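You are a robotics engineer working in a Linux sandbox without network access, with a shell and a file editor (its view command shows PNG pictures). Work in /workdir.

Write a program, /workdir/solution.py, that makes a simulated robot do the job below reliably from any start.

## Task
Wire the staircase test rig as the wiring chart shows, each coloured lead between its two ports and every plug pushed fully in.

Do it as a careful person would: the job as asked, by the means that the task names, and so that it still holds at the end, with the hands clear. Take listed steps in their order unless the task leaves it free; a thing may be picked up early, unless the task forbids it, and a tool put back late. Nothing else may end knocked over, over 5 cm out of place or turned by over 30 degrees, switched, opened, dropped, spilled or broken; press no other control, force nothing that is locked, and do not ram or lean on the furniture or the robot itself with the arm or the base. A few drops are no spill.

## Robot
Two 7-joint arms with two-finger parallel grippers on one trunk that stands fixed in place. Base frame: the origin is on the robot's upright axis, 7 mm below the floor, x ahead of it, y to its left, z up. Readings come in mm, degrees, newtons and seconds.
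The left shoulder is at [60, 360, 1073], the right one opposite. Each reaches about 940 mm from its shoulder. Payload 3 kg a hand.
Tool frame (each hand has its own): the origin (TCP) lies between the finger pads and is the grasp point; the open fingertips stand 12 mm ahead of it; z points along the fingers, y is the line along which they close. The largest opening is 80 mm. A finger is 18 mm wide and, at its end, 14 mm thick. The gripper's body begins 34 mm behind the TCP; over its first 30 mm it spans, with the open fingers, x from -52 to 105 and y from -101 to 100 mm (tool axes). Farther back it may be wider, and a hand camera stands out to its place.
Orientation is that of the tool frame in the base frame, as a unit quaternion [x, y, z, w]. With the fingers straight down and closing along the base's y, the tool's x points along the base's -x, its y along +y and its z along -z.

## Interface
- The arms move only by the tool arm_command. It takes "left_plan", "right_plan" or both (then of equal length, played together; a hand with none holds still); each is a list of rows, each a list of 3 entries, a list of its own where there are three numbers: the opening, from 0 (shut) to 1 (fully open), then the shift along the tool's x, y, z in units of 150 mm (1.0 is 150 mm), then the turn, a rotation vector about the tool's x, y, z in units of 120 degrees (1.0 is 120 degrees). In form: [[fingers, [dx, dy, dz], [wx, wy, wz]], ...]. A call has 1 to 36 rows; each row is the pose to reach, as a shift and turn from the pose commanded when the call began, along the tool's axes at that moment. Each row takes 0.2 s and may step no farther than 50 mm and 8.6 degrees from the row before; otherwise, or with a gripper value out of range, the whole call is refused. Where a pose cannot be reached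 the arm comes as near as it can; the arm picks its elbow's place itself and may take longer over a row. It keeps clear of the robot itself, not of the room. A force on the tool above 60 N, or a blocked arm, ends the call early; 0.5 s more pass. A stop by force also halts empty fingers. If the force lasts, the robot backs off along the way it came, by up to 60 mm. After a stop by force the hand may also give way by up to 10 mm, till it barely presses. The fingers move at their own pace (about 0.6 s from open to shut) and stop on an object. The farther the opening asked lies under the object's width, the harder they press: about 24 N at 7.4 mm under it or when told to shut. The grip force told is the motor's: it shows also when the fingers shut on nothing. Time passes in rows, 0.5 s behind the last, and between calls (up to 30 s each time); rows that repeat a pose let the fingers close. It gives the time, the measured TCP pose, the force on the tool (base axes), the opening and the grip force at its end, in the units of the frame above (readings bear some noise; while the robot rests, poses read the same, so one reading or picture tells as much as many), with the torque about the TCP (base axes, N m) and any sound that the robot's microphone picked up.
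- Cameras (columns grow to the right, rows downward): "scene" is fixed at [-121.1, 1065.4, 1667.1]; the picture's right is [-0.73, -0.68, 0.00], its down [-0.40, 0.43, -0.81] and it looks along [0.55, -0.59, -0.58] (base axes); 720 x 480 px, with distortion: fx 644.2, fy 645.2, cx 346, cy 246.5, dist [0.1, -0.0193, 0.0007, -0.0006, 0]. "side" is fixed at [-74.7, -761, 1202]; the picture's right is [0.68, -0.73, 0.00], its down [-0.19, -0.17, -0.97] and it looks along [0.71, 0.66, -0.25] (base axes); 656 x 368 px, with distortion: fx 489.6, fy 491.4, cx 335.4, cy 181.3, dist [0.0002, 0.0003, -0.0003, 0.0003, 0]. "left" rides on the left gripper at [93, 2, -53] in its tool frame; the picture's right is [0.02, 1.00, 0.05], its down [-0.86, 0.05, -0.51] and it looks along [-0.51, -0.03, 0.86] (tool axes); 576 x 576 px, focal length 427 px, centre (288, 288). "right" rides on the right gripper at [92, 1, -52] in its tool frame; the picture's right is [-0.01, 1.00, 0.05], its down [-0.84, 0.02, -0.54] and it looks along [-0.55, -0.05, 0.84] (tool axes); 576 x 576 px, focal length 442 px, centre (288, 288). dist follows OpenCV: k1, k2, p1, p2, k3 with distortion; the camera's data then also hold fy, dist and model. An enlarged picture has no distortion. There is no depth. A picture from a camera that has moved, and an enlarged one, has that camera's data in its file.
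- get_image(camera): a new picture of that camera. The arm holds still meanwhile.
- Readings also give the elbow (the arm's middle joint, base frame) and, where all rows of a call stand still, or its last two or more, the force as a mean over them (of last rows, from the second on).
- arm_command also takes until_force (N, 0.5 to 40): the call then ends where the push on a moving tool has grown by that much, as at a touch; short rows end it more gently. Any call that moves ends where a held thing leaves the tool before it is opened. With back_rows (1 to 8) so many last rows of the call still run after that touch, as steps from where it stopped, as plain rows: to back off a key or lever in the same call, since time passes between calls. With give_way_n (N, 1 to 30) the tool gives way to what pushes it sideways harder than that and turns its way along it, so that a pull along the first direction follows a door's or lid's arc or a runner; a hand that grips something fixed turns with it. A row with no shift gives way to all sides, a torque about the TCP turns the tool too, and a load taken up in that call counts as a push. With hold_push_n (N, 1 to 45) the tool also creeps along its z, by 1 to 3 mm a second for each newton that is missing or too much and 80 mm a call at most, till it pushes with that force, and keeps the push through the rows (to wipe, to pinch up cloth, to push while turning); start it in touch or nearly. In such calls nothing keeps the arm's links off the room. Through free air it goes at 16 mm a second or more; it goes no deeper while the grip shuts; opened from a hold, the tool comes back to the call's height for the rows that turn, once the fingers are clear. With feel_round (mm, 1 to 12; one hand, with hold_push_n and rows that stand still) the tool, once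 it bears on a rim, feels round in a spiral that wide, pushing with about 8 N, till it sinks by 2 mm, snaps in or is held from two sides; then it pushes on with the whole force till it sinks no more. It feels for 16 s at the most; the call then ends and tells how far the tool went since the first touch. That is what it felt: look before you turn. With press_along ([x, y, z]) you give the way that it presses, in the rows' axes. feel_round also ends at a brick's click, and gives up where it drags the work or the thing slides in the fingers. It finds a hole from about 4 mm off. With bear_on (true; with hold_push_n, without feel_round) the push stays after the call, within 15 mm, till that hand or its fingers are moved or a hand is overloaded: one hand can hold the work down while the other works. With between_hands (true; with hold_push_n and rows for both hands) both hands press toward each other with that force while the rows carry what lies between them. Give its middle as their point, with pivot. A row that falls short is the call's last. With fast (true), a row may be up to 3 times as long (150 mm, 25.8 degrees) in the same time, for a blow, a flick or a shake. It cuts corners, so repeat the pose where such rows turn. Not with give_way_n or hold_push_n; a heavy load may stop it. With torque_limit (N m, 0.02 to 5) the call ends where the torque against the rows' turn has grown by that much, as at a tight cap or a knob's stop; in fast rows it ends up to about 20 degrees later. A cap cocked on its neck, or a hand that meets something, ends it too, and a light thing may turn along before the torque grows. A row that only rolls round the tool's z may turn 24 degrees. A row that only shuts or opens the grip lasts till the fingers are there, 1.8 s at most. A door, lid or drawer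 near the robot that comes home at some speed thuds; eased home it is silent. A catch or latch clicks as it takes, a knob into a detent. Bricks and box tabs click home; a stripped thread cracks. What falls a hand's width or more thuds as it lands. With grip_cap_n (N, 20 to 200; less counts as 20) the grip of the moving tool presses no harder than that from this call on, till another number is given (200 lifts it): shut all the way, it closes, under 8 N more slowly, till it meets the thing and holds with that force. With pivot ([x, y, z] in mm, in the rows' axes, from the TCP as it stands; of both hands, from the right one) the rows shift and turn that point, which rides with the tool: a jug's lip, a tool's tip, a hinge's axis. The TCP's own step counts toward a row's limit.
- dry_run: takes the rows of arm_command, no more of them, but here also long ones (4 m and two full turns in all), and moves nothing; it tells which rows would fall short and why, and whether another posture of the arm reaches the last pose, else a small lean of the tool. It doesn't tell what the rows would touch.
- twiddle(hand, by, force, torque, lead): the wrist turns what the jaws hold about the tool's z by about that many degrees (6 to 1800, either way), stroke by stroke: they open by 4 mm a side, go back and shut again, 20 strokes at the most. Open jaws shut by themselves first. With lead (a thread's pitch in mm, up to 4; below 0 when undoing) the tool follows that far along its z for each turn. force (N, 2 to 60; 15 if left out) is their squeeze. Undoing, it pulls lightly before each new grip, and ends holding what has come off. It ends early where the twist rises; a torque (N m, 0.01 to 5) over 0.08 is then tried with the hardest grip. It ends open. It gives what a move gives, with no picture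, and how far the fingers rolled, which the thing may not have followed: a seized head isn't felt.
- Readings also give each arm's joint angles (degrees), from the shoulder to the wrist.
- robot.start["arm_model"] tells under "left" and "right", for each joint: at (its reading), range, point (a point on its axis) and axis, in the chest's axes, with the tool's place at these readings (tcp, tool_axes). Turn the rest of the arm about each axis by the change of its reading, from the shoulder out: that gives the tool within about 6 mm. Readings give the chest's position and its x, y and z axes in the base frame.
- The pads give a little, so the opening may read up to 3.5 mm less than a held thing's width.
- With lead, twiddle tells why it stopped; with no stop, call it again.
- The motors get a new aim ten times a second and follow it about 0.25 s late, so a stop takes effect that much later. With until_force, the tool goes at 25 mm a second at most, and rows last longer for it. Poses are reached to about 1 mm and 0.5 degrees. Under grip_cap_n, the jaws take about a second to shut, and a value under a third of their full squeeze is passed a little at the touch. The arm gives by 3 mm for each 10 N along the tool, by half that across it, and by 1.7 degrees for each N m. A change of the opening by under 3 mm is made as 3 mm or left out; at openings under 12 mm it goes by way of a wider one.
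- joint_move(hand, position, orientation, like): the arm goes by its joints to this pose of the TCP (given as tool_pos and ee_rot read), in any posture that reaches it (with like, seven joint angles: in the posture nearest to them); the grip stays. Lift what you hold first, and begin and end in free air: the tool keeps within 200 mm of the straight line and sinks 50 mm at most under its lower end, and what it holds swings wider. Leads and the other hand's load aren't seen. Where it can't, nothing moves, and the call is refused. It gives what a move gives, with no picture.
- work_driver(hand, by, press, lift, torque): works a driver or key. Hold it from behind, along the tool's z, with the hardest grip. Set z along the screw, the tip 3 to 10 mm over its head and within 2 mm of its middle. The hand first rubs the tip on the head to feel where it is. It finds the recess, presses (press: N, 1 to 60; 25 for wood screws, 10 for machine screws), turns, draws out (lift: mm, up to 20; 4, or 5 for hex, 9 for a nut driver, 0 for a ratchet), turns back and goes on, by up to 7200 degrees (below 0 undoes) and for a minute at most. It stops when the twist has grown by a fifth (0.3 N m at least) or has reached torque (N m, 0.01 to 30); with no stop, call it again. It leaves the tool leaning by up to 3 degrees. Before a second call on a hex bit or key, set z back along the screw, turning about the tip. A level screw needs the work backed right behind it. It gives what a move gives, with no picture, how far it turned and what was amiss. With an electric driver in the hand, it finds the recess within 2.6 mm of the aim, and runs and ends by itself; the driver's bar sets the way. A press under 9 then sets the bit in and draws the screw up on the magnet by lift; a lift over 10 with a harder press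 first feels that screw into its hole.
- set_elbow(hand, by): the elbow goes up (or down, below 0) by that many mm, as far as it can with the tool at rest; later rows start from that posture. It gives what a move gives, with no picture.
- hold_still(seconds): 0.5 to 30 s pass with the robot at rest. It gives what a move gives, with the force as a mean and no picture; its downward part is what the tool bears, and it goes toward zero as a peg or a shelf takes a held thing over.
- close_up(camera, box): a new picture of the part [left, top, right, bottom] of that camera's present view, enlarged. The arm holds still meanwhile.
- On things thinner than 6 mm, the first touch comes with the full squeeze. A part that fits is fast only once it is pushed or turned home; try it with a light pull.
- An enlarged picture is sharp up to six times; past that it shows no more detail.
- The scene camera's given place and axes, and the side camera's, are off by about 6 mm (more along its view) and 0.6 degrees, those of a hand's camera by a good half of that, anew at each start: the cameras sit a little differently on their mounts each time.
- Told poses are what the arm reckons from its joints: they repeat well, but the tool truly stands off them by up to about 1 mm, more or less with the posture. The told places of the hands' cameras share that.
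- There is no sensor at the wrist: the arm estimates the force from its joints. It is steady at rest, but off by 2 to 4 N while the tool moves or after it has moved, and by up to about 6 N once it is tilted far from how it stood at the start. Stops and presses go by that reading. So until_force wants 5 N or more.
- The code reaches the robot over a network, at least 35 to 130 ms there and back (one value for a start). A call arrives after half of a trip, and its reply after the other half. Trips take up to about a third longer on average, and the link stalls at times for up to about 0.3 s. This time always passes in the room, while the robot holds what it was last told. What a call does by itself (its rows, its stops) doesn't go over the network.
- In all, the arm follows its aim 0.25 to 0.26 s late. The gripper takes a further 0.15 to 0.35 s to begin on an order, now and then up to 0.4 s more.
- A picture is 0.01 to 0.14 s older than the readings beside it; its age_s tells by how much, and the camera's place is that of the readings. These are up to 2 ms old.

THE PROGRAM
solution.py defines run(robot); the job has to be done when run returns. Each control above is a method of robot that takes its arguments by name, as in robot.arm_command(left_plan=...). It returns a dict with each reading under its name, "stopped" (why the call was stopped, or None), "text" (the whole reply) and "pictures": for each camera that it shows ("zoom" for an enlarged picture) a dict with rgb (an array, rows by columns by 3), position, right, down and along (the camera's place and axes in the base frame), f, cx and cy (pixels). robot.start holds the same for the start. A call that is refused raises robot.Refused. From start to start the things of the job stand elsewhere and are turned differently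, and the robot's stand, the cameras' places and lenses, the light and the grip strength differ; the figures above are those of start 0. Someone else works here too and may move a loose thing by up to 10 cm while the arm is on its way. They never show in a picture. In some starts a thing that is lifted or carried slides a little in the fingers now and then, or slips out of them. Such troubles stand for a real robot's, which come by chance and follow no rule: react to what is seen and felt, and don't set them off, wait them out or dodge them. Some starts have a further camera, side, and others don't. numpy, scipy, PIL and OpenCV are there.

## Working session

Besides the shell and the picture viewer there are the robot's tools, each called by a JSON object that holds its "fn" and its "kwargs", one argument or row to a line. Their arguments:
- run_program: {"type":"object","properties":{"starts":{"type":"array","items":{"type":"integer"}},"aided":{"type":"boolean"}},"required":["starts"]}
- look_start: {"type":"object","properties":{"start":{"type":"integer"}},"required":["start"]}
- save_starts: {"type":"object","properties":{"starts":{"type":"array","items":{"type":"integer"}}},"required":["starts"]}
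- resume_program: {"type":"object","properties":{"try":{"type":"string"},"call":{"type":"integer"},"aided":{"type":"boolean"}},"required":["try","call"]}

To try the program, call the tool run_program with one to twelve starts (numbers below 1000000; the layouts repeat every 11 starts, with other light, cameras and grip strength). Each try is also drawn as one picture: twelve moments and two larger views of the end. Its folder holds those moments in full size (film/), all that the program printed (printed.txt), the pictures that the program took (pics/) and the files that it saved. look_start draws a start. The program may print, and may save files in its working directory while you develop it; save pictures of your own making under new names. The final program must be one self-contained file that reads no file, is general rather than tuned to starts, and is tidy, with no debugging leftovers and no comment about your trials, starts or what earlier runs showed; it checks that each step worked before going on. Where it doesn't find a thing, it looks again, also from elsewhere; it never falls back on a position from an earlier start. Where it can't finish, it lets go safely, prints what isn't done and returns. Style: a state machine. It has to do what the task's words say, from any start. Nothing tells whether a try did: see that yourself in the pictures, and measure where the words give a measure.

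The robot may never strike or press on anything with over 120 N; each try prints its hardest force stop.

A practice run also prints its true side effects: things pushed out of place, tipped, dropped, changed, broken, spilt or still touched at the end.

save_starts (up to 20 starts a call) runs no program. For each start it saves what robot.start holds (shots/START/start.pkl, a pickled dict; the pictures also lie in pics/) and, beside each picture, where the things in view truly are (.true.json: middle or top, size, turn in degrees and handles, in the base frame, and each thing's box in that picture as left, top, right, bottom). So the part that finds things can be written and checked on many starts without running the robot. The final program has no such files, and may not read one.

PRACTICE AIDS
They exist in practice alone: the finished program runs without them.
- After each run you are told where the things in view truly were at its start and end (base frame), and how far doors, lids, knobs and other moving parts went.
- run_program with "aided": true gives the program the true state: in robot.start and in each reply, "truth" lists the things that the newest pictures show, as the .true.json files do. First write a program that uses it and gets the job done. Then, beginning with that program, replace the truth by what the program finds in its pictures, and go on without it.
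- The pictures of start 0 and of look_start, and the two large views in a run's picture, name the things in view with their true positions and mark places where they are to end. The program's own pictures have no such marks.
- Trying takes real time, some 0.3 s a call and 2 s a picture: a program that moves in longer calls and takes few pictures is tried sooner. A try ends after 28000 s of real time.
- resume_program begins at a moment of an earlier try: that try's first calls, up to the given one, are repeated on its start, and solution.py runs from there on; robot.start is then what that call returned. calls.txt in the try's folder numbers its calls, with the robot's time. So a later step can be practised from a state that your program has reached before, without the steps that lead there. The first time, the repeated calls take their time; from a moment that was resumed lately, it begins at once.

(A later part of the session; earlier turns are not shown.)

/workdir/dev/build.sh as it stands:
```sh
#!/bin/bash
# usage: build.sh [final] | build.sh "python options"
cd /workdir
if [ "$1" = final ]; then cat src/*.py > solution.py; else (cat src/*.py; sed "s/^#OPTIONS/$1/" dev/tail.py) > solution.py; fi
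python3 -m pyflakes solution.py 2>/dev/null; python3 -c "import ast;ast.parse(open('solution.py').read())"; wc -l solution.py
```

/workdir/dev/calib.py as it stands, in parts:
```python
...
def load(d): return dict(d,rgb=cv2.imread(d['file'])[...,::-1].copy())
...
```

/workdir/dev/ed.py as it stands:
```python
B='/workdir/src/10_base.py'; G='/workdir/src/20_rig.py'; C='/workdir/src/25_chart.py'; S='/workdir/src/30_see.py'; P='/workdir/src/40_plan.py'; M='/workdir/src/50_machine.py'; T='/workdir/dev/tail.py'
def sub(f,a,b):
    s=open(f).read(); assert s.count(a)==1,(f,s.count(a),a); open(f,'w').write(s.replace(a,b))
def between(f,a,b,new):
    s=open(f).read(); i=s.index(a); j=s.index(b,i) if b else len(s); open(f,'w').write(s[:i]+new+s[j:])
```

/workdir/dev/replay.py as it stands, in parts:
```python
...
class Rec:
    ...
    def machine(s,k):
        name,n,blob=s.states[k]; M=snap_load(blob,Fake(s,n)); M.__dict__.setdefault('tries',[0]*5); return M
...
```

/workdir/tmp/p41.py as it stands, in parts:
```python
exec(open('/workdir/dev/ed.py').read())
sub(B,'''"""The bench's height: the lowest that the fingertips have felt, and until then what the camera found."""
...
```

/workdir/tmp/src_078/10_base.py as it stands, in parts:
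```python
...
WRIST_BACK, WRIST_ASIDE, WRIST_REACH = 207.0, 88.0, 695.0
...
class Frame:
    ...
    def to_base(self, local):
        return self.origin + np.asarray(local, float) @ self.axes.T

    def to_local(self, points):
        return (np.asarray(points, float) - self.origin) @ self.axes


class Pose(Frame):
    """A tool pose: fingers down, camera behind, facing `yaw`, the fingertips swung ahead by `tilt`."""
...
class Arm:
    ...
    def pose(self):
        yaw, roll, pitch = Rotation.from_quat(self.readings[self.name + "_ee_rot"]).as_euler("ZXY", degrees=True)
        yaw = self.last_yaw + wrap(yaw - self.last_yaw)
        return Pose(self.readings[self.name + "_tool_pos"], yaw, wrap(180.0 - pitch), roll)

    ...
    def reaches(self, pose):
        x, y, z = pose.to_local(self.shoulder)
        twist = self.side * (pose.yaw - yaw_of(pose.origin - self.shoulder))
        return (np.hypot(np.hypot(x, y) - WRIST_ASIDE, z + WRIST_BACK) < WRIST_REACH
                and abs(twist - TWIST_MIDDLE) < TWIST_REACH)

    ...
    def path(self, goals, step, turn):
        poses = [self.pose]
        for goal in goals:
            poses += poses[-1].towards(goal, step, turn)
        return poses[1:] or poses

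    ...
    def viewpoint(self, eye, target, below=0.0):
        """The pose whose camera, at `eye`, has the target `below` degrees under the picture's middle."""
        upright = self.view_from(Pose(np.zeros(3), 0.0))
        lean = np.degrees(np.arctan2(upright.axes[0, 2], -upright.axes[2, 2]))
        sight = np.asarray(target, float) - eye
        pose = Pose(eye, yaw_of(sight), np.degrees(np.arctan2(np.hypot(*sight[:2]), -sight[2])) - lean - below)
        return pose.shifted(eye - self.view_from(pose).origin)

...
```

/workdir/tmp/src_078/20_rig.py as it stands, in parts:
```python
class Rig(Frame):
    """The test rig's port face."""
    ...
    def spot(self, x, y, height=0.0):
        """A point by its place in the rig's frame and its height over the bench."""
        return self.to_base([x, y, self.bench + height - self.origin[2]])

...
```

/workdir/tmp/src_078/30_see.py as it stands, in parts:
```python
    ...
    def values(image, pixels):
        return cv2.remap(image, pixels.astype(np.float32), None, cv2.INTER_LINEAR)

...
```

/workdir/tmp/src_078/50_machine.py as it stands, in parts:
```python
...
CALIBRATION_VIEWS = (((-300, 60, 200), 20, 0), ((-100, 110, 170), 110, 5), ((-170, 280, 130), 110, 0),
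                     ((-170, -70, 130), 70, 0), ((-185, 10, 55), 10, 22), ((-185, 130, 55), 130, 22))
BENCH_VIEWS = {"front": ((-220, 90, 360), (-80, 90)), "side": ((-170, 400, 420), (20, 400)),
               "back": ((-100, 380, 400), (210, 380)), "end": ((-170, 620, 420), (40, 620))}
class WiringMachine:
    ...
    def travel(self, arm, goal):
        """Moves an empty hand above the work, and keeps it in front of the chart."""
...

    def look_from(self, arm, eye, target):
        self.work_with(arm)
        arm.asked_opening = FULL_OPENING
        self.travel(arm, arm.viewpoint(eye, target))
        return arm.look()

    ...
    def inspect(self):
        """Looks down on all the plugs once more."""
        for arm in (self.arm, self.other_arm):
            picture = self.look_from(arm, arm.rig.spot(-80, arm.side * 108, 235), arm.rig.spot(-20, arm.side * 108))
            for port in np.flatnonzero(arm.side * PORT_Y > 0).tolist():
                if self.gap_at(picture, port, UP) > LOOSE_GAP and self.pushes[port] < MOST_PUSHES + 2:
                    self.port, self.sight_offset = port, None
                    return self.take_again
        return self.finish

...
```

{"fn": "run_program", "kwargs": {
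  "starts": [700000,700001,700002,700003,700004,700005,700006,700007,700008,700009,700010,834567]
}}

```text
start 700000: the program ran to its end; ended at 1081 s after 546 calls; force stops 0; side effects: none; picture: runs/079_start700000/film.png
truly, at the start (base frame, mm): brown test lead middle [744.0, 121.0, 739.0]; brown plug middle [851.0, 153.0, 743.0], turned -85.0 degrees; brown plug middle [855.0, 109.0, 743.0], turned -85.0 degrees; black test lead middle [656.0, 345.0, 739.0]; black plug middle [766.0, 366.0, 743.0], turned -90.0 degrees; black plug middle [765.0, 322.0, 743.0], turned -90.0 degrees; yellow test lead middle [738.0, 241.0, 739.0]; yellow plug middle [849.0, 248.0, 743.0], turned -98.0 degrees; yellow plug middle [843.0, 204.0, 743.0], turned -98.0 degrees; red test lead middle [800.0, -494.0, 742.0]; red plug middle [902.0, -449.0, 743.0], turned -82.0 degrees; red plug middle [909.0, -493.0, 743.0], turned -82.0 degrees; blue test lead middle [652.0, -474.0, 739.0]; blue plug middle [762.0, -459.0, 743.0], turned -94.0 degrees; blue plug middle [759.0, -503.0, 743.0], turned -94.0 degrees; right test rig rocker middle [756.0, -218.0, 815.0], turned to -6.0 degrees (shut -6.0, open 6.0)
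truly, at the end (base frame, mm): brown test lead middle [607.0, -48.0, 756.0]; brown plug middle [708.0, -85.0, 765.0], turned -95.0 degrees; brown plug middle [713.0, -34.0, 765.0], turned -95.0 degrees; black test lead middle [636.0, -57.0, 754.0]; black plug middle [700.0, -175.0, 765.0], turned -95.0 degrees; black plug middle [720.0, 42.0, 765.0], turned -94.0 degrees; yellow test lead middle [622.0, -92.0, 756.0]; yellow plug middle [697.0, -213.0, 765.0], turned -96.0 degrees; yellow plug middle [716.0, 4.0, 765.0], turned -95.0 degrees; red test lead middle [591.0, -282.0, 752.0]; red plug middle [689.0, -302.0, 765.0], turned -95.0 degrees; red plug middle [693.0, -251.0, 765.0], turned -95.0 degrees; blue test lead middle [614.0, -226.0, 758.0]; blue plug middle [685.0, -341.0, 765.0], turned -95.0 degrees; blue plug middle [705.0, -123.0, 765.0], turned -95.0 degrees
truly, parts that move: right test rig rocker turns from -6 (shut) to 6 (open) degrees: -6 at the start, -6 to -6 on the way, -6 at the end; left test rig rocker turns from -6 (shut) to 6 (open) degrees: -6 at the start, -6 to -6 on the way, -6 at the end
All leads are in.

start 700001: the program ran to its end; ended at 1315 s after 610 calls; force stops 0; side effects: none; picture: runs/079_start700001/film.png
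truly, at the start (base frame, mm): brown test lead middle [742.0, 97.0, 738.0]; brown plug middle [854.0, 102.0, 742.0], turned -99.0 degrees; brown plug middle [848.0, 58.0, 742.0], turned -99.0 degrees; black test lead middle [741.0, 213.0, 738.0]; black plug middle [849.0, 259.0, 742.0], turned -74.0 degrees; black plug middle [840.0, 237.0, 742.0], turned -62.0 degrees; yellow test lead middle [798.0, 156.0, 738.0]; yellow plug middle [908.0, 167.0, 742.0], turned -92.0 degrees; yellow plug middle [905.0, 124.0, 742.0], turned -100.0 degrees; red test lead middle [780.0, -454.0, 739.0]; red plug middle [890.0, -451.0, 742.0], turned -130.0 degrees; red plug middle [861.0, -485.0, 742.0], turned -130.0 degrees; blue test lead middle [547.0, -678.0, 738.0]; blue plug middle [644.0, -621.0, 742.0], turned -71.0 degrees; blue plug middle [658.0, -663.0, 742.0], turned -71.0 degrees; right test rig rocker middle [728.0, -283.0, 815.0], turned to -6.0 degrees (shut -6.0, open 6.0)
truly, at the end (base frame, mm): brown test lead middle [588.0, -109.0, 749.0]; brown plug middle [687.0, -145.0, 764.0], turned -98.0 degrees; brown plug middle [695.0, -94.0, 764.0], turned -98.0 degrees; black test lead middle [614.0, -126.0, 749.0]; black plug middle [706.0, -17.0, 764.0], turned -98.0 degrees; black plug middle [674.0, -236.0, 764.0], turned -98.0 degrees; yellow test lead middle [601.0, -151.0, 762.0]; yellow plug middle [668.0, -274.0, 764.0], turned -98.0 degrees; yellow plug middle [700.0, -56.0, 764.0], turned -98.0 degrees; red test lead middle [558.0, -322.0, 751.0]; red plug middle [655.0, -364.0, 764.0], turned -99.0 degrees; red plug middle [662.0, -312.0, 764.0], turned -98.0 degrees; blue test lead middle [585.0, -282.0, 758.0]; blue plug middle [649.0, -402.0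, 764.0], turned -99.0 degrees; blue plug middle [681.0, -184.0, 764.0], turned -98.0 degrees; right test rig rocker middle [728.0, -283.0, 815.0], turned to -6.0 degrees (shut -6.0, open 6.0)
truly, parts that move: right test rig rocker turns from -6 (shut) to 6 (open) degrees: -6 at the start, -6 to -6 on the way, -6 at the end; left test rig rocker turns from -6 (shut) to 6 (open) degrees: -6 at the start, -6 to -6 on the way, -6 at the end
inspect: the left hand did not get where it was sent
inspect: the left hand did not get where it was sent
inspect: the left hand did not get where it was sent
inspect: the left hand did not get where it was sent
All leads are in.

start 700002: the program ran to its end; ended at 1024 s after 517 calls; force stops 0; side effects: none; picture: runs/079_start700002/film.png
truly, at the start (base frame, mm): brown test lead middle [647.0, 179.0, 734.0]; brown plug middle [729.0, 254.0, 737.0], turned -59.0 degrees; brown plug middle [752.0, 217.0, 737.0], turned -59.0 degrees; black test lead middle [624.0, 445.0, 734.0]; black plug middle [734.0, 456.0, 737.0], turned -96.0 degrees; black plug middle [729.0, 412.0, 737.0], turned -96.0 degrees; yellow test lead middle [762.0, 284.0, 734.0]; yellow plug middle [856.0, 320.0, 737.0], turned -64.0 degrees; yellow plug middle [875.0, 280.0, 737.0], turned -64.0 degrees; red test lead middle [663.0, -282.0, 734.0]; red plug middle [762.0, -331.0, 737.0], turned -128.0 degrees; red plug middle [735.0, -366.0, 737.0], turned -128.0 degrees; blue test lead middle [779.0, -437.0, 734.0]; blue plug middle [887.0, -460.0, 737.0], turned -113.0 degrees; blue plug middle [870.0, -501.0, 737.0], turned -113.0 degrees; right test rig rocker middle [774.0, -133.0, 807.0], turned to -6.0 degrees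 (shut -6.0, open 6.0)
truly, at the end (base frame, mm): brown test lead middle [616.0, 33.0, 743.0]; brown plug middle [716.0, -8.0, 759.0], turned -90.0 degrees; brown plug middle [716.0, 42.0, 759.0], turned -90.0 degrees; black test lead middle [641.0, 9.0, 750.0]; black plug middle [716.0, -95.0, 759.0], turned -90.0 degrees; black plug middle [716.0, 116.0, 759.0], turned -89.0 degrees; yellow test lead middle [629.0, -23.0, 752.0]; yellow plug middle [716.0, -132.0, 759.0], turned -91.0 degrees; yellow plug middle [716.0, 79.0, 759.0], turned -90.0 degrees; red test lead middle [622.0, -181.0, 751.0]; red plug middle [716.0, -220.0, 759.0], turned -90.0 degrees; red plug middle [716.0, -170.0, 759.0], turned -90.0 degrees; blue test lead middle [625.0, -155.0, 765.0]; blue plug middle [716.0, -257.0, 759.0], turned -90.0 degrees; blue plug middle [716.0, -45.0, 759.0], turned -90.0 degrees
truly, parts that move: right test rig rocker turns from -6 (shut) to 6 (open) degrees: -6 at the start, -6 to -6 on the way, -6 at the end; left test rig rocker turns from -6 (shut) to 6 (open) degrees: -6 at the start, -6 to -6 on the way, -6 at the end
All leads are in.

start 700003: the program ran to its end; ended at 1014 s after 510 calls; force stops 0; side effects: none; picture: runs/079_start700003/film.png
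truly, at the start (base frame, mm): brown test lead middle [642.0, 171.0, 737.0]; brown plug middle [750.0, 200.0, 741.0], turned -86.0 degrees; brown plug middle [753.0, 157.0, 741.0], turned -86.0 degrees; black test lead middle [625.0, 399.0, 737.0]; black plug middle [737.0, 407.0, 741.0], turned -97.0 degrees; black plug middle [732.0, 363.0, 741.0], turned -97.0 degrees; yellow test lead middle [626.0, 248.0, 737.0]; yellow plug middle [733.0, 280.0, 741.0], turned -85.0 degrees; yellow plug middle [737.0, 236.0, 741.0], turned -85.0 degrees; red test lead middle [786.0, -370.0, 737.0]; red plug middle [880.0, -304.0, 741.0], turned -81.0 degrees; red plug middle [887.0, -348.0, 741.0], turned -81.0 degrees; blue test lead middle [682.0, -523.0, 737.0]; blue plug middle [794.0, -531.0, 741.0], turned -105.0 degrees; blue plug middle [782.0, -573.0, 741.0], turned -105.0 degrees; right test rig rocker middle [760.0, -181.0, 815.0], turned to -6.0 degrees (shut -6.0, open 6.0)
truly, at the end (base frame, mm): brown test lead middle [599.0, -6.0, 750.0]; brown plug middle [701.0, -49.0, 764.0], turned -91.0 degrees; brown plug middle [702.0, 5.0, 764.0], turned -91.0 degrees; black test lead middle [621.0, -29.0, 756.0]; black plug middle [700.0, -141.0, 764.0], turned -91.0 degrees; black plug middle [703.0, 83.0, 764.0], turned -90.0 degrees; yellow test lead middle [616.0, -63.0, 756.0]; yellow plug middle [699.0, -180.0, 764.0], turned -91.0 degrees; yellow plug middle [702.0, 44.0, 764.0], turned -91.0 degrees; red test lead middle [596.0, -247.0, 750.0]; red plug middle [698.0, -272.0, 764.0], turned -91.0 degrees; red plug middle [699.0, -219.0, 764.0], turned -91.0 degrees; blue test lead middle [616.0, -199.0, 757.0]; blue plug middle [697.0, -311.0, 764.0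], turned -91.0 degrees; blue plug middle [700.0, -88.0, 764.0], turned -91.0 degrees
truly, parts that move: right test rig rocker turns from -6 (shut) to 6 (open) degrees: -6 at the start, -6 to -6 on the way, -6 at the end; left test rig rocker turns from -6 (shut) to 6 (open) degrees: -6 at the start, -6 to -6 on the way, -6 at the end
All leads are in.

start 700004: the program ran to its end; ended at 1154 s after 570 calls; force stops 0; side effects: none; picture: runs/079_start700004/film.png
truly, at the start (base frame, mm): brown test lead middle [797.0, 155.0, 736.0]; brown plug middle [904.0, 176.0, 739.0], turned -85.0 degrees; brown plug middle [907.0, 132.0, 739.0], turned -85.0 degrees; black test lead middle [817.0, 218.0, 736.0]; black plug middle [918.0, 262.0, 739.0], turned -78.0 degrees; black plug middle [928.0, 219.0, 739.0], turned -78.0 degrees; yellow test lead middle [703.0, 285.0, 736.0]; yellow plug middle [808.0, 319.0, 739.0], turned -83.0 degrees; yellow plug middle [813.0, 276.0, 739.0], turned -83.0 degrees; red test lead middle [778.0, -448.0, 736.0]; red plug middle [855.0, -369.0, 739.0], turned -57.0 degrees; red plug middle [881.0, -406.0, 739.0], turned -55.0 degrees; blue test lead middle [705.0, -493.0, 747.0]; blue plug middle [806.0, -530.0, 739.0], turned 159.0 degrees; blue plug middle [780.0, -573.0, 739.0], turned -63.0 degrees; right test rig rocker middle [758.0, -167.0, 809.0], turned to -6.0 degrees (shut -6.0, open 6.0)
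truly, at the end (base frame, mm): brown test lead middle [604.0, -7.0, 746.0]; brown plug middle [705.0, -41.0, 761.0], turned -93.0 degrees; brown plug middle [708.0, 9.0, 761.0], turned -92.0 degrees; black test lead middle [618.0, -17.0, 759.0]; black plug middle [702.0, -128.0, 761.0], turned -93.0 degrees; black plug middle [711.0, 82.0, 761.0], turned -92.0 degrees; yellow test lead middle [623.0, -55.0, 753.0]; yellow plug middle [700.0, -165.0, 761.0], turned -93.0 degrees; yellow plug middle [709.0, 45.0, 761.0], turned -92.0 degrees; red test lead middle [600.0, -247.0, 748.0]; red plug middle [696.0, -251.0, 761.0], turned -93.0 degrees; red plug middle [698.0, -202.0, 760.0], turned -93.0 degrees; blue test lead middle [624.0, -175.0, 751.0]; blue plug middle [695.0, -288.0, 761.0], turned -83.0 degrees; blue plug middle [704.0, -78.0, 761.0], turned -92.0 degrees
truly, parts that move: right test rig rocker turns from -6 (shut) to 6 (open) degrees: -6 at the start, -6 to -6 on the way, -6 at the end; left test rig rocker turns from -6 (shut) to 6 (open) degrees: -6 at the start, -6 to -6 on the way, -6 at the end
All leads are in.

start 700005: the program ran to its end; ended at 1165 s after 587 calls; force stops 0; side effects: none; picture: runs/079_start700005/film.png
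truly, at the start (base frame, mm): brown test lead middle [819.0, 203.0, 738.0]; brown plug middle [927.0, 181.0, 741.0], turned -113.0 degrees; brown plug middle [913.0, 139.0, 741.0], turned -113.0 degrees; black test lead middle [810.0, 396.0, 738.0]; black plug middle [921.0, 393.0, 741.0], turned -103.0 degrees; black plug middle [912.0, 350.0, 741.0], turned -103.0 degrees; yellow test lead middle [788.0, 239.0, 739.0]; yellow plug middle [880.0, 295.0, 741.0], turned -75.0 degrees; yellow plug middle [901.0, 253.0, 741.0], turned -71.0 degrees; red test lead middle [686.0, -384.0, 738.0]; red plug middle [797.0, -372.0, 741.0], turned -95.0 degrees; red plug middle [793.0, -415.0, 741.0], turned -95.0 degrees; blue test lead middle [757.0, -567.0, 738.0]; blue plug middle [850.0, -506.0, 741.0], turned -68.0 degrees; blue plug middle [866.0, -547.0, 741.0], turned -68.0 degrees; right test rig rocker middle [807.0, -161.0, 813.0], turned to -6.0 degrees (shut -6.0, open 6.0)
truly, at the end (base frame, mm): brown test lead middle [642.0, -6.0, 749.0]; brown plug middle [746.0, -34.0, 764.0], turned -89.0 degrees; brown plug middle [745.0, 17.0, 763.0], turned -89.0 degrees; black test lead middle [661.0, -14.0, 762.0]; black plug middle [747.0, -124.0, 763.0], turned -89.0 degrees; black plug middle [744.0, 92.0, 764.0], turned -89.0 degrees; yellow test lead middle [663.0, -53.0, 756.0]; yellow plug middle [748.0, -162.0, 763.0], turned -90.0 degrees; yellow plug middle [745.0, 54.0, 763.0], turned -89.0 degrees; red test lead middle [656.0, -214.0, 756.0]; red plug middle [749.0, -251.0, 763.0], turned -89.0 degrees; red plug middle [748.0, -200.0, 763.0], turned -89.0 degrees; blue test lead middle [658.0, -187.0, 770.0]; blue plug middle [750.0, -289.0,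 764.0], turned -90.0 degrees; blue plug middle [747.0, -73.0, 764.0], turned -89.0 degrees
truly, parts that move: right test rig rocker turns from -6 (shut) to 6 (open) degrees: -6 at the start, -6 to -6 on the way, -6 at the end; left test rig rocker turns from -6 (shut) to 6 (open) degrees: -6 at the start, -6 to -6 on the way, -6 at the end
All leads are in.

start 700006: the program ran to its end; ended at 983 s after 499 calls; force stops 0; side effects: none; picture: runs/079_start700006/film.png
truly, at the start (base frame, mm): brown test lead middle [728.0, 293.0, 739.0]; brown plug middle [839.0, 289.0, 743.0], turned -103.0 degrees; brown plug middle [829.0, 246.0, 743.0], turned -103.0 degrees; black test lead middle [668.0, 507.0, 739.0]; black plug middle [777.0, 531.0, 743.0], turned -89.0 degrees; black plug middle [778.0, 487.0, 743.0], turned -89.0 degrees; yellow test lead middle [594.0, 364.0, 739.0]; yellow plug middle [698.0, 402.0, 743.0], turned -81.0 degrees; yellow plug middle [705.0, 358.0, 743.0], turned -81.0 degrees; red test lead middle [754.0, -283.0, 739.0]; red plug middle [865.0, -283.0, 743.0], turned -102.0 degrees; red plug middle [856.0, -326.0, 743.0], turned -102.0 degrees; blue test lead middle [647.0, -455.0, 739.0]; blue plug middle [746.0, -404.0, 743.0], turned -74.0 degrees; blue plug middle [758.0, -446.0, 743.0], turned -74.0 degrees; left test rig rocker middle [754.0, 146.0, 815.0], turned to -6.0 degrees (shut -6.0, open 6.0)
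truly, at the end (base frame, mm): brown test lead middle [597.0, 81.0, 752.0]; brown plug middle [703.0, 51.0, 765.0], turned -84.0 degrees; brown plug middle [698.0, 102.0, 765.0], turned -85.0 degrees; black test lead middle [618.0, 63.0, 758.0]; black plug middle [711.0, -39.0, 765.0], turned -85.0 degrees; black plug middle [691.0, 179.0, 766.0], turned -84.0 degrees; yellow test lead middle [627.0, 25.0, 757.0]; yellow plug middle [715.0, -77.0, 765.0], turned -85.0 degrees; yellow plug middle [694.0, 140.0, 765.0], turned -84.0 degrees; red test lead middle [619.0, -158.0, 752.0]; red plug middle [723.0, -167.0, 765.0], turned -85.0 degrees; red plug middle [719.0, -116.0, 765.0], turned -85.0 degrees; blue test lead middle [637.0, -105.0, 759.0]; blue plug middle [727.0, -205.0, 765.0], turned -85.0 degrees; blue plug middle [706.0, 12.0, 765.0], turned -84.0 degrees
truly, parts that move: left test rig rocker turns from -6 (shut) to 6 (open) degrees: -6 at the start, -6 to -6 on the way, -6 at the end; right test rig rocker turns from -6 (shut) to 6 (open) degrees: -6 at the start, -6 to -6 on the way, -6 at the end
All leads are in.

start 700007: the program ran to its end; ended at 982 s after 490 calls; force stops 0; side effects: none; picture: runs/079_start700007/film.png
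truly, at the start (base frame, mm): brown test lead middle [561.0, 393.0, 750.0]; brown plug middle [673.0, 399.0, 754.0], turned -98.0 degrees; brown plug middle [667.0, 356.0, 754.0], turned -98.0 degrees; black test lead middle [612.0, 614.0, 750.0]; black plug middle [721.0, 587.0, 754.0], turned -115.0 degrees; black plug middle [702.0, 547.0, 754.0], turned -115.0 degrees; yellow test lead middle [769.0, 366.0, 750.0]; yellow plug middle [866.0, 413.0, 754.0], turned -68.0 degrees; yellow plug middle [883.0, 372.0, 754.0], turned -68.0 degrees; red test lead middle [716.0, -240.0, 750.0]; red plug middle [816.0, -191.0, 754.0], turned -76.0 degrees; red plug middle [827.0, -234.0, 754.0], turned -76.0 degrees; blue test lead middle [745.0, -308.0, 750.0]; blue plug middle [856.0, -296.0, 754.0], turned -95.0 degrees; blue plug middle [853.0, -340.0, 754.0], turned -95.0 degrees; left test rig rocker middle [738.0, 248.0, 826.0], turned to -6.0 degrees (shut -6.0, open 6.0)
truly, at the end (base frame, mm): brown test lead middle [591.0, 163.0, 762.0]; brown plug middle [699.0, 146.0, 776.0], turned -77.0 degrees; brown plug middle [688.0, 197.0, 776.0], turned -77.0 degrees; black test lead middle [618.0, 145.0, 770.0]; black plug middle [720.0, 58.0, 776.0], turned -77.0 degrees; black plug middle [670.0, 272.0, 776.0], turned -77.0 degrees; yellow test lead middle [618.0, 113.0, 773.0]; yellow plug middle [728.0, 20.0, 776.0], turned -78.0 degrees; yellow plug middle [679.0, 235.0, 776.0], turned -77.0 degrees; red test lead middle [645.0, -73.0, 763.0]; red plug middle [749.0, -68.0, 776.0], turned -77.0 degrees; red plug middle [737.0, -17.0, 776.0], turned -77.0 degrees; blue test lead middle [652.0, -18.0, 771.0]; blue plug middle [757.0, -106.0, 776.0],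 turned -77.0 degrees; blue plug middle [708.0, 109.0, 776.0], turned -77.0 degrees; left test rig rocker middle [738.0, 248.0, 826.0], turned to -6.0 degrees (shut -6.0, open 6.0)
truly, parts that move: left test rig rocker turns from -6 (shut) to 6 (open) degrees: -6 at the start, -6 to -6 on the way, -6 at the end; right test rig rocker turns from -6 (shut) to 6 (open) degrees: -6 at the start, -6 to -6 on the way, -6 at the end
All leads are in.

start 700008: the program ran to its end; ended at 1207 s after 589 calls; force stops 0; side effects: none; picture: runs/079_start700008/film.png
truly, at the start (base frame, mm): brown test lead middle [770.0, 257.0, 749.0]; brown plug middle [863.0, 199.0, 751.0], turned -131.0 degrees; brown plug middle [847.0, 178.0, 751.0], turned -127.0 degrees; black test lead middle [665.0, 402.0, 747.0]; black plug middle [777.0, 409.0, 751.0], turned -98.0 degrees; black plug middle [771.0, 365.0, 751.0], turned -98.0 degrees; yellow test lead middle [775.0, 277.0, 749.0]; yellow plug middle [883.0, 302.0, 751.0], turned -87.0 degrees; yellow plug middle [882.0, 282.0, 751.0], turned -75.0 degrees; red test lead middle [822.0, -350.0, 747.0]; red plug middle [933.0, -334.0, 751.0], turned -117.0 degrees; red plug middle [913.0, -374.0, 751.0], turned -117.0 degrees; blue test lead middle [819.0, -434.0, 747.0]; blue plug middle [930.0, -433.0, 751.0], turned -101.0 degrees; blue plug middle [922.0, -476.0, 751.0], turned -101.0 degrees; right test rig rocker middle [791.0, -162.0, 823.0], turned to -6.0 degrees (shut -6.0, open 6.0)
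truly, at the end (base frame, mm): brown test lead middle [638.0, 21.0, 760.0]; brown plug middle [735.0, -32.0, 773.0], turned -92.0 degrees; brown plug middle [737.0, 20.0, 773.0], turned -92.0 degrees; black test lead middle [664.0, -11.0, 763.0]; black plug middle [732.0, -122.0, 773.0], turned -92.0 degrees; black plug middle [739.0, 96.0, 773.0], turned -91.0 degrees; yellow test lead middle [661.0, -57.0, 757.0]; yellow plug middle [738.0, 58.0, 773.0], turned -91.0 degrees; yellow plug middle [731.0, -160.0, 773.0], turned -92.0 degrees; red test lead middle [628.0, -210.0, 757.0]; red plug middle [728.0, -250.0, 773.0], turned -92.0 degrees; red plug middle [730.0, -199.0, 773.0], turned -92.0 degrees; blue test lead middle [644.0, -179.0, 772.0]; blue plug middle [727.0, -289.0, 773.0], turned -92.0 degrees; blue plug middle [734.0, -70.0, 773.0], turned -92.0 degrees
truly, parts that move: right test rig rocker turns from -6 (shut) to 6 (open) degrees: -6 at the start, -6 to -6 on the way, -6 at the end; left test rig rocker turns from -6 (shut) to 6 (open) degrees: -6 at the start, -6 to -6 on the way, -6 at the end
All leads are in.

start 700009: the program ran to its end; ended at 1524 s after 751 calls; force stops 0; side effects: none; picture: runs/079_start700009/film.png
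truly, at the start (base frame, mm): brown test lead middle [666.0, 186.0, 742.0]; brown plug middle [764.0, 132.0, 746.0], turned -130.0 degrees; brown plug middle [735.0, 99.0, 746.0], turned -130.0 degrees; black test lead middle [707.0, 365.0, 742.0]; black plug middle [815.0, 337.0, 746.0], turned -116.0 degrees; black plug middle [796.0, 298.0, 746.0], turned -116.0 degrees; yellow test lead middle [803.0, 214.0, 742.0]; yellow plug middle [911.0, 185.0, 746.0], turned -117.0 degrees; yellow plug middle [891.0, 145.0, 746.0], turned -117.0 degrees; red test lead middle [776.0, -513.0, 748.0]; red plug middle [875.0, -464.0, 746.0], turned -75.0 degrees; red plug middle [887.0, -507.0, 746.0], turned -75.0 degrees; blue test lead middle [701.0, -462.0, 742.0]; blue plug middle [797.0, -519.0, 746.0], turned -132.0 degrees; blue plug middle [768.0, -552.0, 746.0], turned -132.0 degrees; right test rig rocker middle [751.0, -230.0, 819.0], turned to -6.0 degrees (shut -6.0, open 6.0)
truly, at the end (base frame, mm): brown test lead middle [617.0, -65.0, 758.0]; brown plug middle [707.0, -95.0, 768.0], turned -97.0 degrees; brown plug middle [713.0, -43.0, 768.0], turned -97.0 degrees; black test lead middle [635.0, -66.0, 759.0]; black plug middle [696.0, -184.0, 768.0], turned -97.0 degrees; black plug middle [723.0, 33.0, 768.0], turned -97.0 degrees; yellow test lead middle [618.0, -98.0, 773.0]; yellow plug middle [691.0, -223.0, 768.0], turned -97.0 degrees; yellow plug middle [718.0, -5.0, 768.0], turned -96.0 degrees; red test lead middle [592.0, -314.0, 757.0]; red plug middle [681.0, -313.0, 768.0], turned -97.0 degrees; red plug middle [687.0, -261.0, 768.0], turned -97.0 degrees; blue test lead middle [641.0, -254.0, 770.0]; blue plug middle [703.0, -133.0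, 768.0], turned -97.0 degrees; blue plug middle [676.0, -351.0, 768.0], turned -98.0 degrees; right test rig rocker middle [751.0, -230.0, 819.0], turned to -6.0 degrees (shut -6.0, open 6.0)
truly, parts that move: right test rig rocker turns from -6 (shut) to 6 (open) degrees: -6 at the start, -6 to -6 on the way, -6 at the end; left test rig rocker turns from -6 (shut) to 6 (open) degrees: -6 at the start, -6 to -6 on the way, -6 at the end
grip: the fingers closed to 0.0 mm
touch_down: a finger came down on something
touch_down: a finger came down on something
All leads are in.

start 700010: the program ran to its end; ended at 1135 s after 536 calls; force stops 0; side effects: none; picture: runs/079_start700010/film.png
truly, at the start (base frame, mm): brown test lead middle [706.0, 162.0, 742.0]; brown plug middle [791.0, 233.0, 746.0], turned -61.0 degrees; brown plug middle [812.0, 195.0, 746.0], turned -62.0 degrees; black test lead middle [627.0, 449.0, 742.0]; black plug middle [731.0, 409.0, 746.0], turned -123.0 degrees; black plug middle [707.0, 372.0, 746.0], turned -123.0 degrees; yellow test lead middle [793.0, 256.0, 742.0]; yellow plug middle [882.0, 292.0, 746.0], turned -57.0 degrees; yellow plug middle [906.0, 255.0, 746.0], turned -57.0 degrees; red test lead middle [660.0, -390.0, 742.0]; red plug middle [759.0, -340.0, 746.0], turned -75.0 degrees; red plug middle [770.0, -383.0, 746.0], turned -75.0 degrees; blue test lead middle [782.0, -401.0, 742.0]; blue plug middle [893.0, -391.0, 746.0], turned -124.0 degrees; blue plug middle [869.0, -428.0, 746.0], turned -124.0 degrees; right test rig rocker middle [763.0, -142.0, 817.0], turned to -6.0 degrees (shut -6.0, open 6.0)
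truly, at the end (base frame, mm): brown test lead middle [603.0, 25.0, 754.0]; brown plug middle [705.0, -15.0, 768.0], turned -90.0 degrees; brown plug middle [705.0, 36.0, 768.0], turned -90.0 degrees; black test lead middle [624.0, 5.0, 761.0]; black plug middle [705.0, -104.0, 768.0], turned -90.0 degrees; black plug middle [705.0, 111.0, 768.0], turned -90.0 degrees; yellow test lead middle [622.0, -29.0, 777.0]; yellow plug middle [705.0, -141.0, 768.0], turned -90.0 degrees; yellow plug middle [705.0, 74.0, 768.0], turned -90.0 degrees; red test lead middle [605.0, -221.0, 754.0]; red plug middle [704.0, -230.0, 768.0], turned -90.0 degrees; red plug middle [704.0, -179.0, 768.0], turned -90.0 degrees; blue test lead middle [629.0, -158.0, 766.0]; blue plug middle [704.0, -268.0, 768.0], turned -91.0 degrees; blue plug middle [705.0, -53.0, 768.0], turned -90.0 degrees
truly, parts that move: right test rig rocker turns from -6 (shut) to 6 (open) degrees: -6 at the start, -6 to -6 on the way, -6 at the end; left test rig rocker turns from -6 (shut) to 6 (open) degrees: -6 at the start, -6 to -6 on the way, -6 at the end
All leads are in.

start 834567: the program ran to its end; ended at 1237 s after 580 calls; force stops 0; side effects: none; picture: runs/079_start834567/film.png
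truly, at the start (base frame, mm): brown test lead middle [797.0, 155.0, 736.0]; brown plug middle [904.0, 176.0, 739.0], turned -85.0 degrees; brown plug middle [907.0, 132.0, 739.0], turned -85.0 degrees; black test lead middle [817.0, 218.0, 736.0]; black plug middle [918.0, 262.0, 739.0], turned -78.0 degrees; black plug middle [928.0, 219.0, 739.0], turned -78.0 degrees; yellow test lead middle [703.0, 285.0, 736.0]; yellow plug middle [808.0, 319.0, 739.0], turned -83.0 degrees; yellow plug middle [813.0, 276.0, 739.0], turned -83.0 degrees; red test lead middle [778.0, -448.0, 736.0]; red plug middle [855.0, -369.0, 739.0], turned -57.0 degrees; red plug middle [881.0, -406.0, 739.0], turned -55.0 degrees; blue test lead middle [706.0, -493.0, 747.0]; blue plug middle [807.0, -530.0, 739.0], turned 158.0 degrees; blue plug middle [780.0, -574.0, 739.0], turned -56.0 degrees; right test rig rocker middle [758.0, -167.0, 809.0], turned to -6.0 degrees (shut -6.0, open 6.0)
truly, at the end (base frame, mm): brown test lead middle [604.0, -9.0, 746.0]; brown plug middle [705.0, -41.0, 761.0], turned -92.0 degrees; brown plug middle [708.0, 9.0, 761.0], turned -92.0 degrees; black test lead middle [619.0, -17.0, 759.0]; black plug middle [702.0, -128.0, 761.0], turned -93.0 degrees; black plug middle [711.0, 82.0, 761.0], turned -92.0 degrees; yellow test lead middle [623.0, -55.0, 753.0]; yellow plug middle [700.0, -165.0, 761.0], turned -93.0 degrees; yellow plug middle [709.0, 45.0, 761.0], turned -92.0 degrees; red test lead middle [597.0, -237.0, 749.0]; red plug middle [696.0, -252.0, 761.0], turned -92.0 degrees; red plug middle [698.0, -202.0, 761.0], turned -92.0 degrees; blue test lead middle [625.0, -177.0, 753.0]; blue plug middle [695.0, -288.0, 761.0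], turned -79.0 degrees; blue plug middle [704.0, -78.0, 761.0], turned -93.0 degrees
truly, parts that move: right test rig rocker turns from -6 (shut) to 6 (open) degrees: -6 at the start, -6 to -6 on the way, -6 at the end; left test rig rocker turns from -6 (shut) to 6 (open) degrees: -6 at the start, -6 to -6 on the way, -6 at the end
grip: the fingers closed to 0.0 mm
All leads are in.
```

View /workdir/runs/079_start700001/film.png

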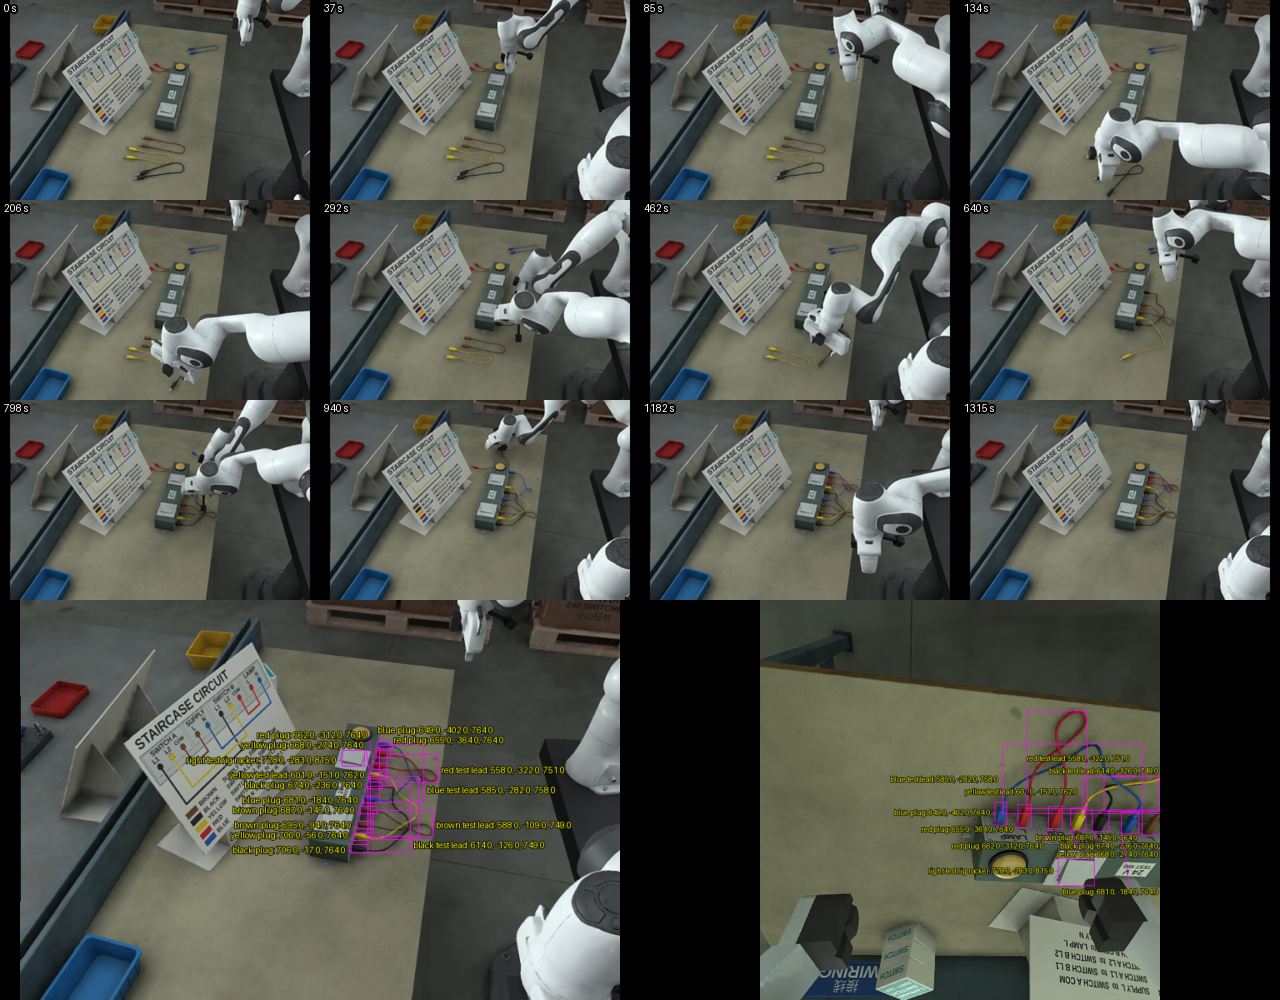

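```bash
cd /workdir; tail -45 runs/079_start700001/calls.txt | awk '{printf "%s:%s:%s ", $1, $2, substr($4,1,5)}'; echo; ls runs/079_start700001/film; ls -t runs/079_start700001/pics | sort -n | tail -8; for f in $(ls runs/079_start700001/pics/*.json | sort -V | tail -4); do echo $f; cat $f; echo; done
```

```text
566:1134.0:arm_c 567:1134.8:arm_c 568:1137.7:arm_c 569:1140.1:arm_c 570:1141.2:arm_c 571:1142.2:arm_c 572:1143.2:arm_c 573:1144.6:arm_c 574:1146.3:arm_c 575:1149.8:arm_c 576:1153.7:arm_c 577:1156.2:arm_c 578:1157.2:hold_ 579:1157.3:get_i 580:1159.8:arm_c 581:1164.0:arm_c 582:1164.7:arm_c 583:1166.7:arm_c 584:1181.5:arm_c 585:1190.8:arm_c 586:1195.1:arm_c 587:1195.8:arm_c 588:1198.1:arm_c 589:1213.0:arm_c 590:1222.3:arm_c 591:1226.6:arm_c 592:1227.3:arm_c 593:1229.2:arm_c 594:1244.1:arm_c 595:1253.4:arm_c 596:1257.6:arm_c 597:1258.3:arm_c 598:1260.6:arm_c 599:1275.5:arm_c 600:1284.7:arm_c 601:1289.0:arm_c 602:1290.1:hold_ 603:1290.2:get_i 604:1294.4:arm_c 605:1297.3:arm_c 606:1298.3:hold_ 607:1298.4:get_i 608:1300.1:arm_c 609:1303.8:arm_c 610:1315.2:arm_c 
00_0s.png
01_37s.png
02_85s.png
03_134s.png
04_206s.png
05_292s.png
06_462s.png
07_640s.png
08_798s.png
09_940s.png
10_1182s.png
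11_1315s.png
621_zoom.json
621_zoom.png
635_right.json
635_right.png
661_left.json
661_left.png
665_right.json
665_right.png
runs/079_start700001/pics/621_zoom.json
{"position": [604.1, 48.2, 854.5], "right": [0.9975, -0.0504, 0.0479], "down": [-0.0661, -0.4708, 0.8798], "along": [-0.0217, -0.8808, -0.4729], "f": 1361.7, "cx": 162.0, "cy": -63.0, "age_s": 0.041}
runs/079_start700001/pics/635_right.json
{"position": [593.8, -303.4, 972.1], "right": [0.1814, 0.9825, 0.0431], "down": [0.9492, -0.1864, 0.2538], "along": [0.2573, -0.0051, -0.9663], "f": 395.2, "cx": 288.0, "cy": 288.0, "age_s": 0.036}
runs/079_start700001/pics/661_left.json
{"position": [602.5, -42.6, 980.2], "right": [0.2303, 0.9721, -0.0429], "down": [0.9341, -0.2086, 0.2898], "along": [0.2728, -0.1068, -0.9561], "f": 453.9, "cx": 288.0, "cy": 288.0, "age_s": 0.043}
runs/079_start700001/pics/665_right.json
{"position": [591.4, -304.2, 974.0], "right": [0.1806, 0.9828, 0.0389], "down": [0.9501, -0.1846, 0.2515], "along": [0.2544, -0.0084, -0.9671], "f": 395.2, "cx": 288.0, "cy": 288.0, "age_s": 0.039}
```

```bash
cd /workdir && cp solution.py tmp/final_079.py && cat > solution.py <<'EOF'
def run(robot):
    print(robot.start['text'][:2500])
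EOF
```

```text
(no output)
```

{"fn": "resume_program", "kwargs": {
  "try": "079_start700001",
  "call": 581
}}

```text
start 700001: the program ran to its end; ended at 1164 s after 0 calls; force stops 0; side effects: none; picture: runs/080_start700001/film.png
truly, at the start (base frame, mm): brown test lead middle [742.0, 97.0, 738.0]; brown plug middle [854.0, 102.0, 742.0], turned -99.0 degrees; brown plug middle [848.0, 58.0, 742.0], turned -99.0 degrees; black test lead middle [741.0, 213.0, 738.0]; black plug middle [849.0, 259.0, 742.0], turned -74.0 degrees; black plug middle [840.0, 237.0, 742.0], turned -62.0 degrees; yellow test lead middle [798.0, 156.0, 738.0]; yellow plug middle [908.0, 167.0, 742.0], turned -92.0 degrees; yellow plug middle [905.0, 124.0, 742.0], turned -100.0 degrees; red test lead middle [780.0, -454.0, 739.0]; red plug middle [890.0, -451.0, 742.0], turned -130.0 degrees; red plug middle [861.0, -485.0, 742.0], turned -130.0 degrees; blue test lead middle [547.0, -678.0, 738.0]; blue plug middle [644.0, -621.0, 742.0], turned -71.0 degrees; blue plug middle [658.0, -663.0, 742.0], turned -71.0 degrees; right test rig rocker middle [728.0, -283.0, 815.0], turned to -6.0 degrees (shut -6.0, open 6.0)
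truly, at the end (base frame, mm): brown test lead middle [588.0, -109.0, 749.0]; brown plug middle [687.0, -145.0, 764.0], turned -98.0 degrees; brown plug middle [695.0, -94.0, 764.0], turned -98.0 degrees; black test lead middle [614.0, -126.0, 749.0]; black plug middle [706.0, -17.0, 764.0], turned -98.0 degrees; black plug middle [674.0, -236.0, 764.0], turned -98.0 degrees; yellow test lead middle [601.0, -151.0, 762.0]; yellow plug middle [668.0, -274.0, 764.0], turned -98.0 degrees; yellow plug middle [700.0, -56.0, 764.0], turned -98.0 degrees; red test lead middle [558.0, -322.0, 751.0]; red plug middle [655.0, -364.0, 764.0], turned -99.0 degrees; red plug middle [662.0, -312.0, 764.0], turned -98.0 degrees; blue test lead middle [585.0, -282.0, 758.0]; blue plug middle [649.0, -402.0, 764.0], turned -99.0 degrees; blue plug middle [681.0, -184.0, 764.0], turned -98.0 degrees; left test rig rocker middle [760.0, -64.0, 815.0], turned to -6.0 degrees (shut -6.0, open 6.0)
truly, parts that move: right test rig rocker turns from -6 (shut) to 6 (open) degrees: -6 at the start, -6 to -6 on the way, -6 at the end; left test rig rocker turns from -6 (shut) to 6 (open) degrees: -6 at the start, -6 to -6 on the way, -6 at the end
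clock: 1164.0
left_tool_pos: [668.4, -49.4, 898.0]
left_ee_rot: [0.064, 0.981, 0.015, -0.181]
left_wrist_force: [1.1, 0.2, -0.3]
left_wrist_torque: [-0.19, 0.0, 0.29]
left_opening: 80.0
left_gripper_force: 0.1
left_joint angles: [35.3, 71.7, -13.7, 27.2, 20.5, 101.4, 21.8]
left_elbow: [337.1, 188.1, 1096.1]
left hand out of reach, approached as far as the arm can: row 16 (row 16: the arm is stretched; short by 22.0 mm and 1.0 degrees)
right_tool_pos: [448.9, -469.5, 1049.7]
right_ee_rot: [0.002, 1.0, 0.001, 0.001]
right_wrist_force: [-2.0, -1.0, -2.0]
right_wrist_torque: [0.28, -0.12, 0.1]
right_opening: 80.0
right_gripper_force: 0.0
right_joint angles: [-37.7, -25.4, 21.0, 146.4, 10.6, 57.9, -24.1]
right_elbow: [25.9, -296.0, 1391.1]
left joints allow a turn about the tool's z of: [240.0, -100.0]
chest position: [0.2, 0.1, 1073.0]
chest axes: [[1.0, 0.0, 0.0], [0.0, 1.0, 0.0], [0.0, 0.0, 1.0]]
```

```bash
cd /workdir && cp tmp/final_079.py solution.py && md5sum solution.py
```

```text
a3a76ebeb348166f6196e0e088913ed8  solution.py
```

```bash
cd /workdir && md5sum solution.py && cat > tmp/t44.py <<'EOF'
exec(open('/workdir/dev/replay.py').read())
import glob,os,json,collections
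from multiprocessing import Pool
def one(run):
    R=Rec(run); M=R.machine(len(R.states)-1); return (M.rig.origin,M.rig.yaw,M.rig.scale)
runs=[os.path.basename(os.path.dirname(f)) for f in sorted(glob.glob('/workdir/runs/078*/record.pkl')+glob.glob('/workdir/runs/056_start114/record.pkl'))]
with Pool(8) as p: rigs=[Rig(*r) for r in p.map(one,runs)]
R=Rec(runs[0]); M=R.machine(len(R.states)-1)
leans=[]
for f in glob.glob('/workdir/runs/*/pics/000_left.json')+glob.glob('/workdir/runs/*/pics/000_right.json')+glob.glob('/workdir/shots/*/pics/000_left.json'):
    d=json.load(open(f))
    if d['position'][2]>1080: leans.append(np.degrees(np.arctan2(d['along'][0],-d['along'][2])))
print('leans',len(leans),np.percentile(leans,[0,5,50,95,100]))
def reach(arm,pose):
    x,y,z=pose.to_local(arm.shoulder); return np.hypot(np.hypot(x,y)-WRIST_ASIDE,z+WRIST_BACK)
for lean in (24,31,38):
    out=collections.defaultdict(list)
    for arm in M.arms.values():
        arm.first_pose=Pose(np.zeros(3),0); arm.mount=np.zeros(6); a=np.radians(lean)
        arm.first_picture=dict(arm.first_picture,position=np.array([-93,0,53.]),along=np.array([np.sin(a),0,-np.cos(a)]),right=np.array([0,1.,0]),down=np.array([np.cos(a),0,np.sin(a)]))
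        for rig in rigs:
            V={n:arm.viewpoint(rig.spot(x,arm.side*y,h),rig.spot(ax,arm.side*ay)) for n,((x,y,h),(ax,ay)) in BENCH_VIEWS.items()}
            V['inspect']=arm.viewpoint(rig.spot(-80,arm.side*108,235),rig.spot(-20,arm.side*108))
            m=np.array([1,arm.side,1])
            for k,(eye,aim,below) in enumerate(CALIBRATION_VIEWS): V[f'cal{k}']=arm.viewpoint(rig.to_base(eye*m),rig.to_base([0,aim,0]*m),below)
            for y in (130,-50): V[f'chart{y}']=arm.viewpoint(rig.spot(-260,arm.side*y,340),rig.spot(330,0,200))
            seat=rig.seat(9 if arm.side>0 else 0); V['watch']=arm.viewpoint(seat.to_base([-120,arm.side*350,90]),seat.to_base([-50,0,5]),15)
            for n,p in V.items(): out[n].append((reach(arm,p),arm.reaches(p)))
    print(lean,' '.join(f"{n}:{max(v)[0]:.0f}/{sum(not x[1] for x in v)}" for n,v in out.items()))
EOF
python3 tmp/t44.py
```

```text
a3a76ebeb348166f6196e0e088913ed8  solution.py
leans 338 [29.24 29.82 33.89 38.78 39.24]
24 front:637/0 side:642/0 back:662/0 end:701/1 inspect:743/10 cal0:499/0 cal1:697/2 cal2:485/0 cal3:676/0 cal4:633/0 cal5:563/0 chart130:456/0 chart-50:590/0 watch:577/0
31 front:651/0 side:658/0 back:680/0 end:716/1 inspect:759/12 cal0:514/0 cal1:713/5 cal2:498/0 cal3:677/0 cal4:646/0 cal5:578/0 chart130:471/0 chart-50:601/0 watch:589/0
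38 front:664/0 side:673/0 back:698/1 end:730/2 inspect:774/14 cal0:529/0 cal1:730/8 cal2:512/0 cal3:680/0 cal4:661/0 cal5:593/0 chart130:487/0 chart-50:612/0 watch:601/0
```

```bash
cd /workdir && cat > tmp/p42.py <<'EOF'
exec(open('/workdir/dev/ed.py').read())
sub(M,'''    def look_from(self, arm, eye, target):''','''    def look_from(self, arm, eye, target, below=0.0):''')
sub(M,'''        self.travel(arm, arm.viewpoint(eye, target))''','''        self.travel(arm, arm.viewpoint(eye, target, below))''')
sub(M,'''        """Looks down on all the plugs once more."""
        for arm in (self.arm, self.other_arm):
            picture = self.look_from(arm, arm.rig.spot(-80, arm.side * 108, 235), arm.rig.spot(-20, arm.side * 108))
''','''        """Looks down on all the plugs once more, with the hand about upright, as it reaches farther that way."""
        for arm in (self.arm, self.other_arm):
            eye, target = arm.rig.spot(-80, arm.side * 108, 235), arm.rig.spot(-20, arm.side * 108)
            picture = self.look_from(arm, eye, target, below=-20.0)
''')
EOF
python3 tmp/p42.py && dev/build.sh final && python3 dev/lint.py && sed -i 's/rig.spot(-20,arm.side\*108))/rig.spot(-20,arm.side*108),-20)/' tmp/t44.py && python3 tmp/t44.py && dev/build.sh "DEV_CLOCK=2600; DEV_TROUBLES=10"
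```

```text
1737 solution.py
unused []
undefined ['trouble']
long []
leans 338 [29.24 29.82 33.89 38.78 39.24]
24 front:637/0 side:642/0 back:662/0 end:701/1 inspect:696/2 cal0:499/0 cal1:697/2 cal2:485/0 cal3:676/0 cal4:633/0 cal5:563/0 chart130:456/0 chart-50:590/0 watch:577/0
31 front:651/0 side:658/0 back:680/0 end:716/1 inspect:713/5 cal0:514/0 cal1:713/5 cal2:498/0 cal3:677/0 cal4:646/0 cal5:578/0 chart130:471/0 chart-50:601/0 watch:589/0
38 front:664/0 side:673/0 back:698/1 end:730/2 inspect:729/8 cal0:529/0 cal1:730/8 cal2:512/0 cal3:680/0 cal4:661/0 cal5:593/0 chart130:487/0 chart-50:612/0 watch:601/0
1820 solution.py
```

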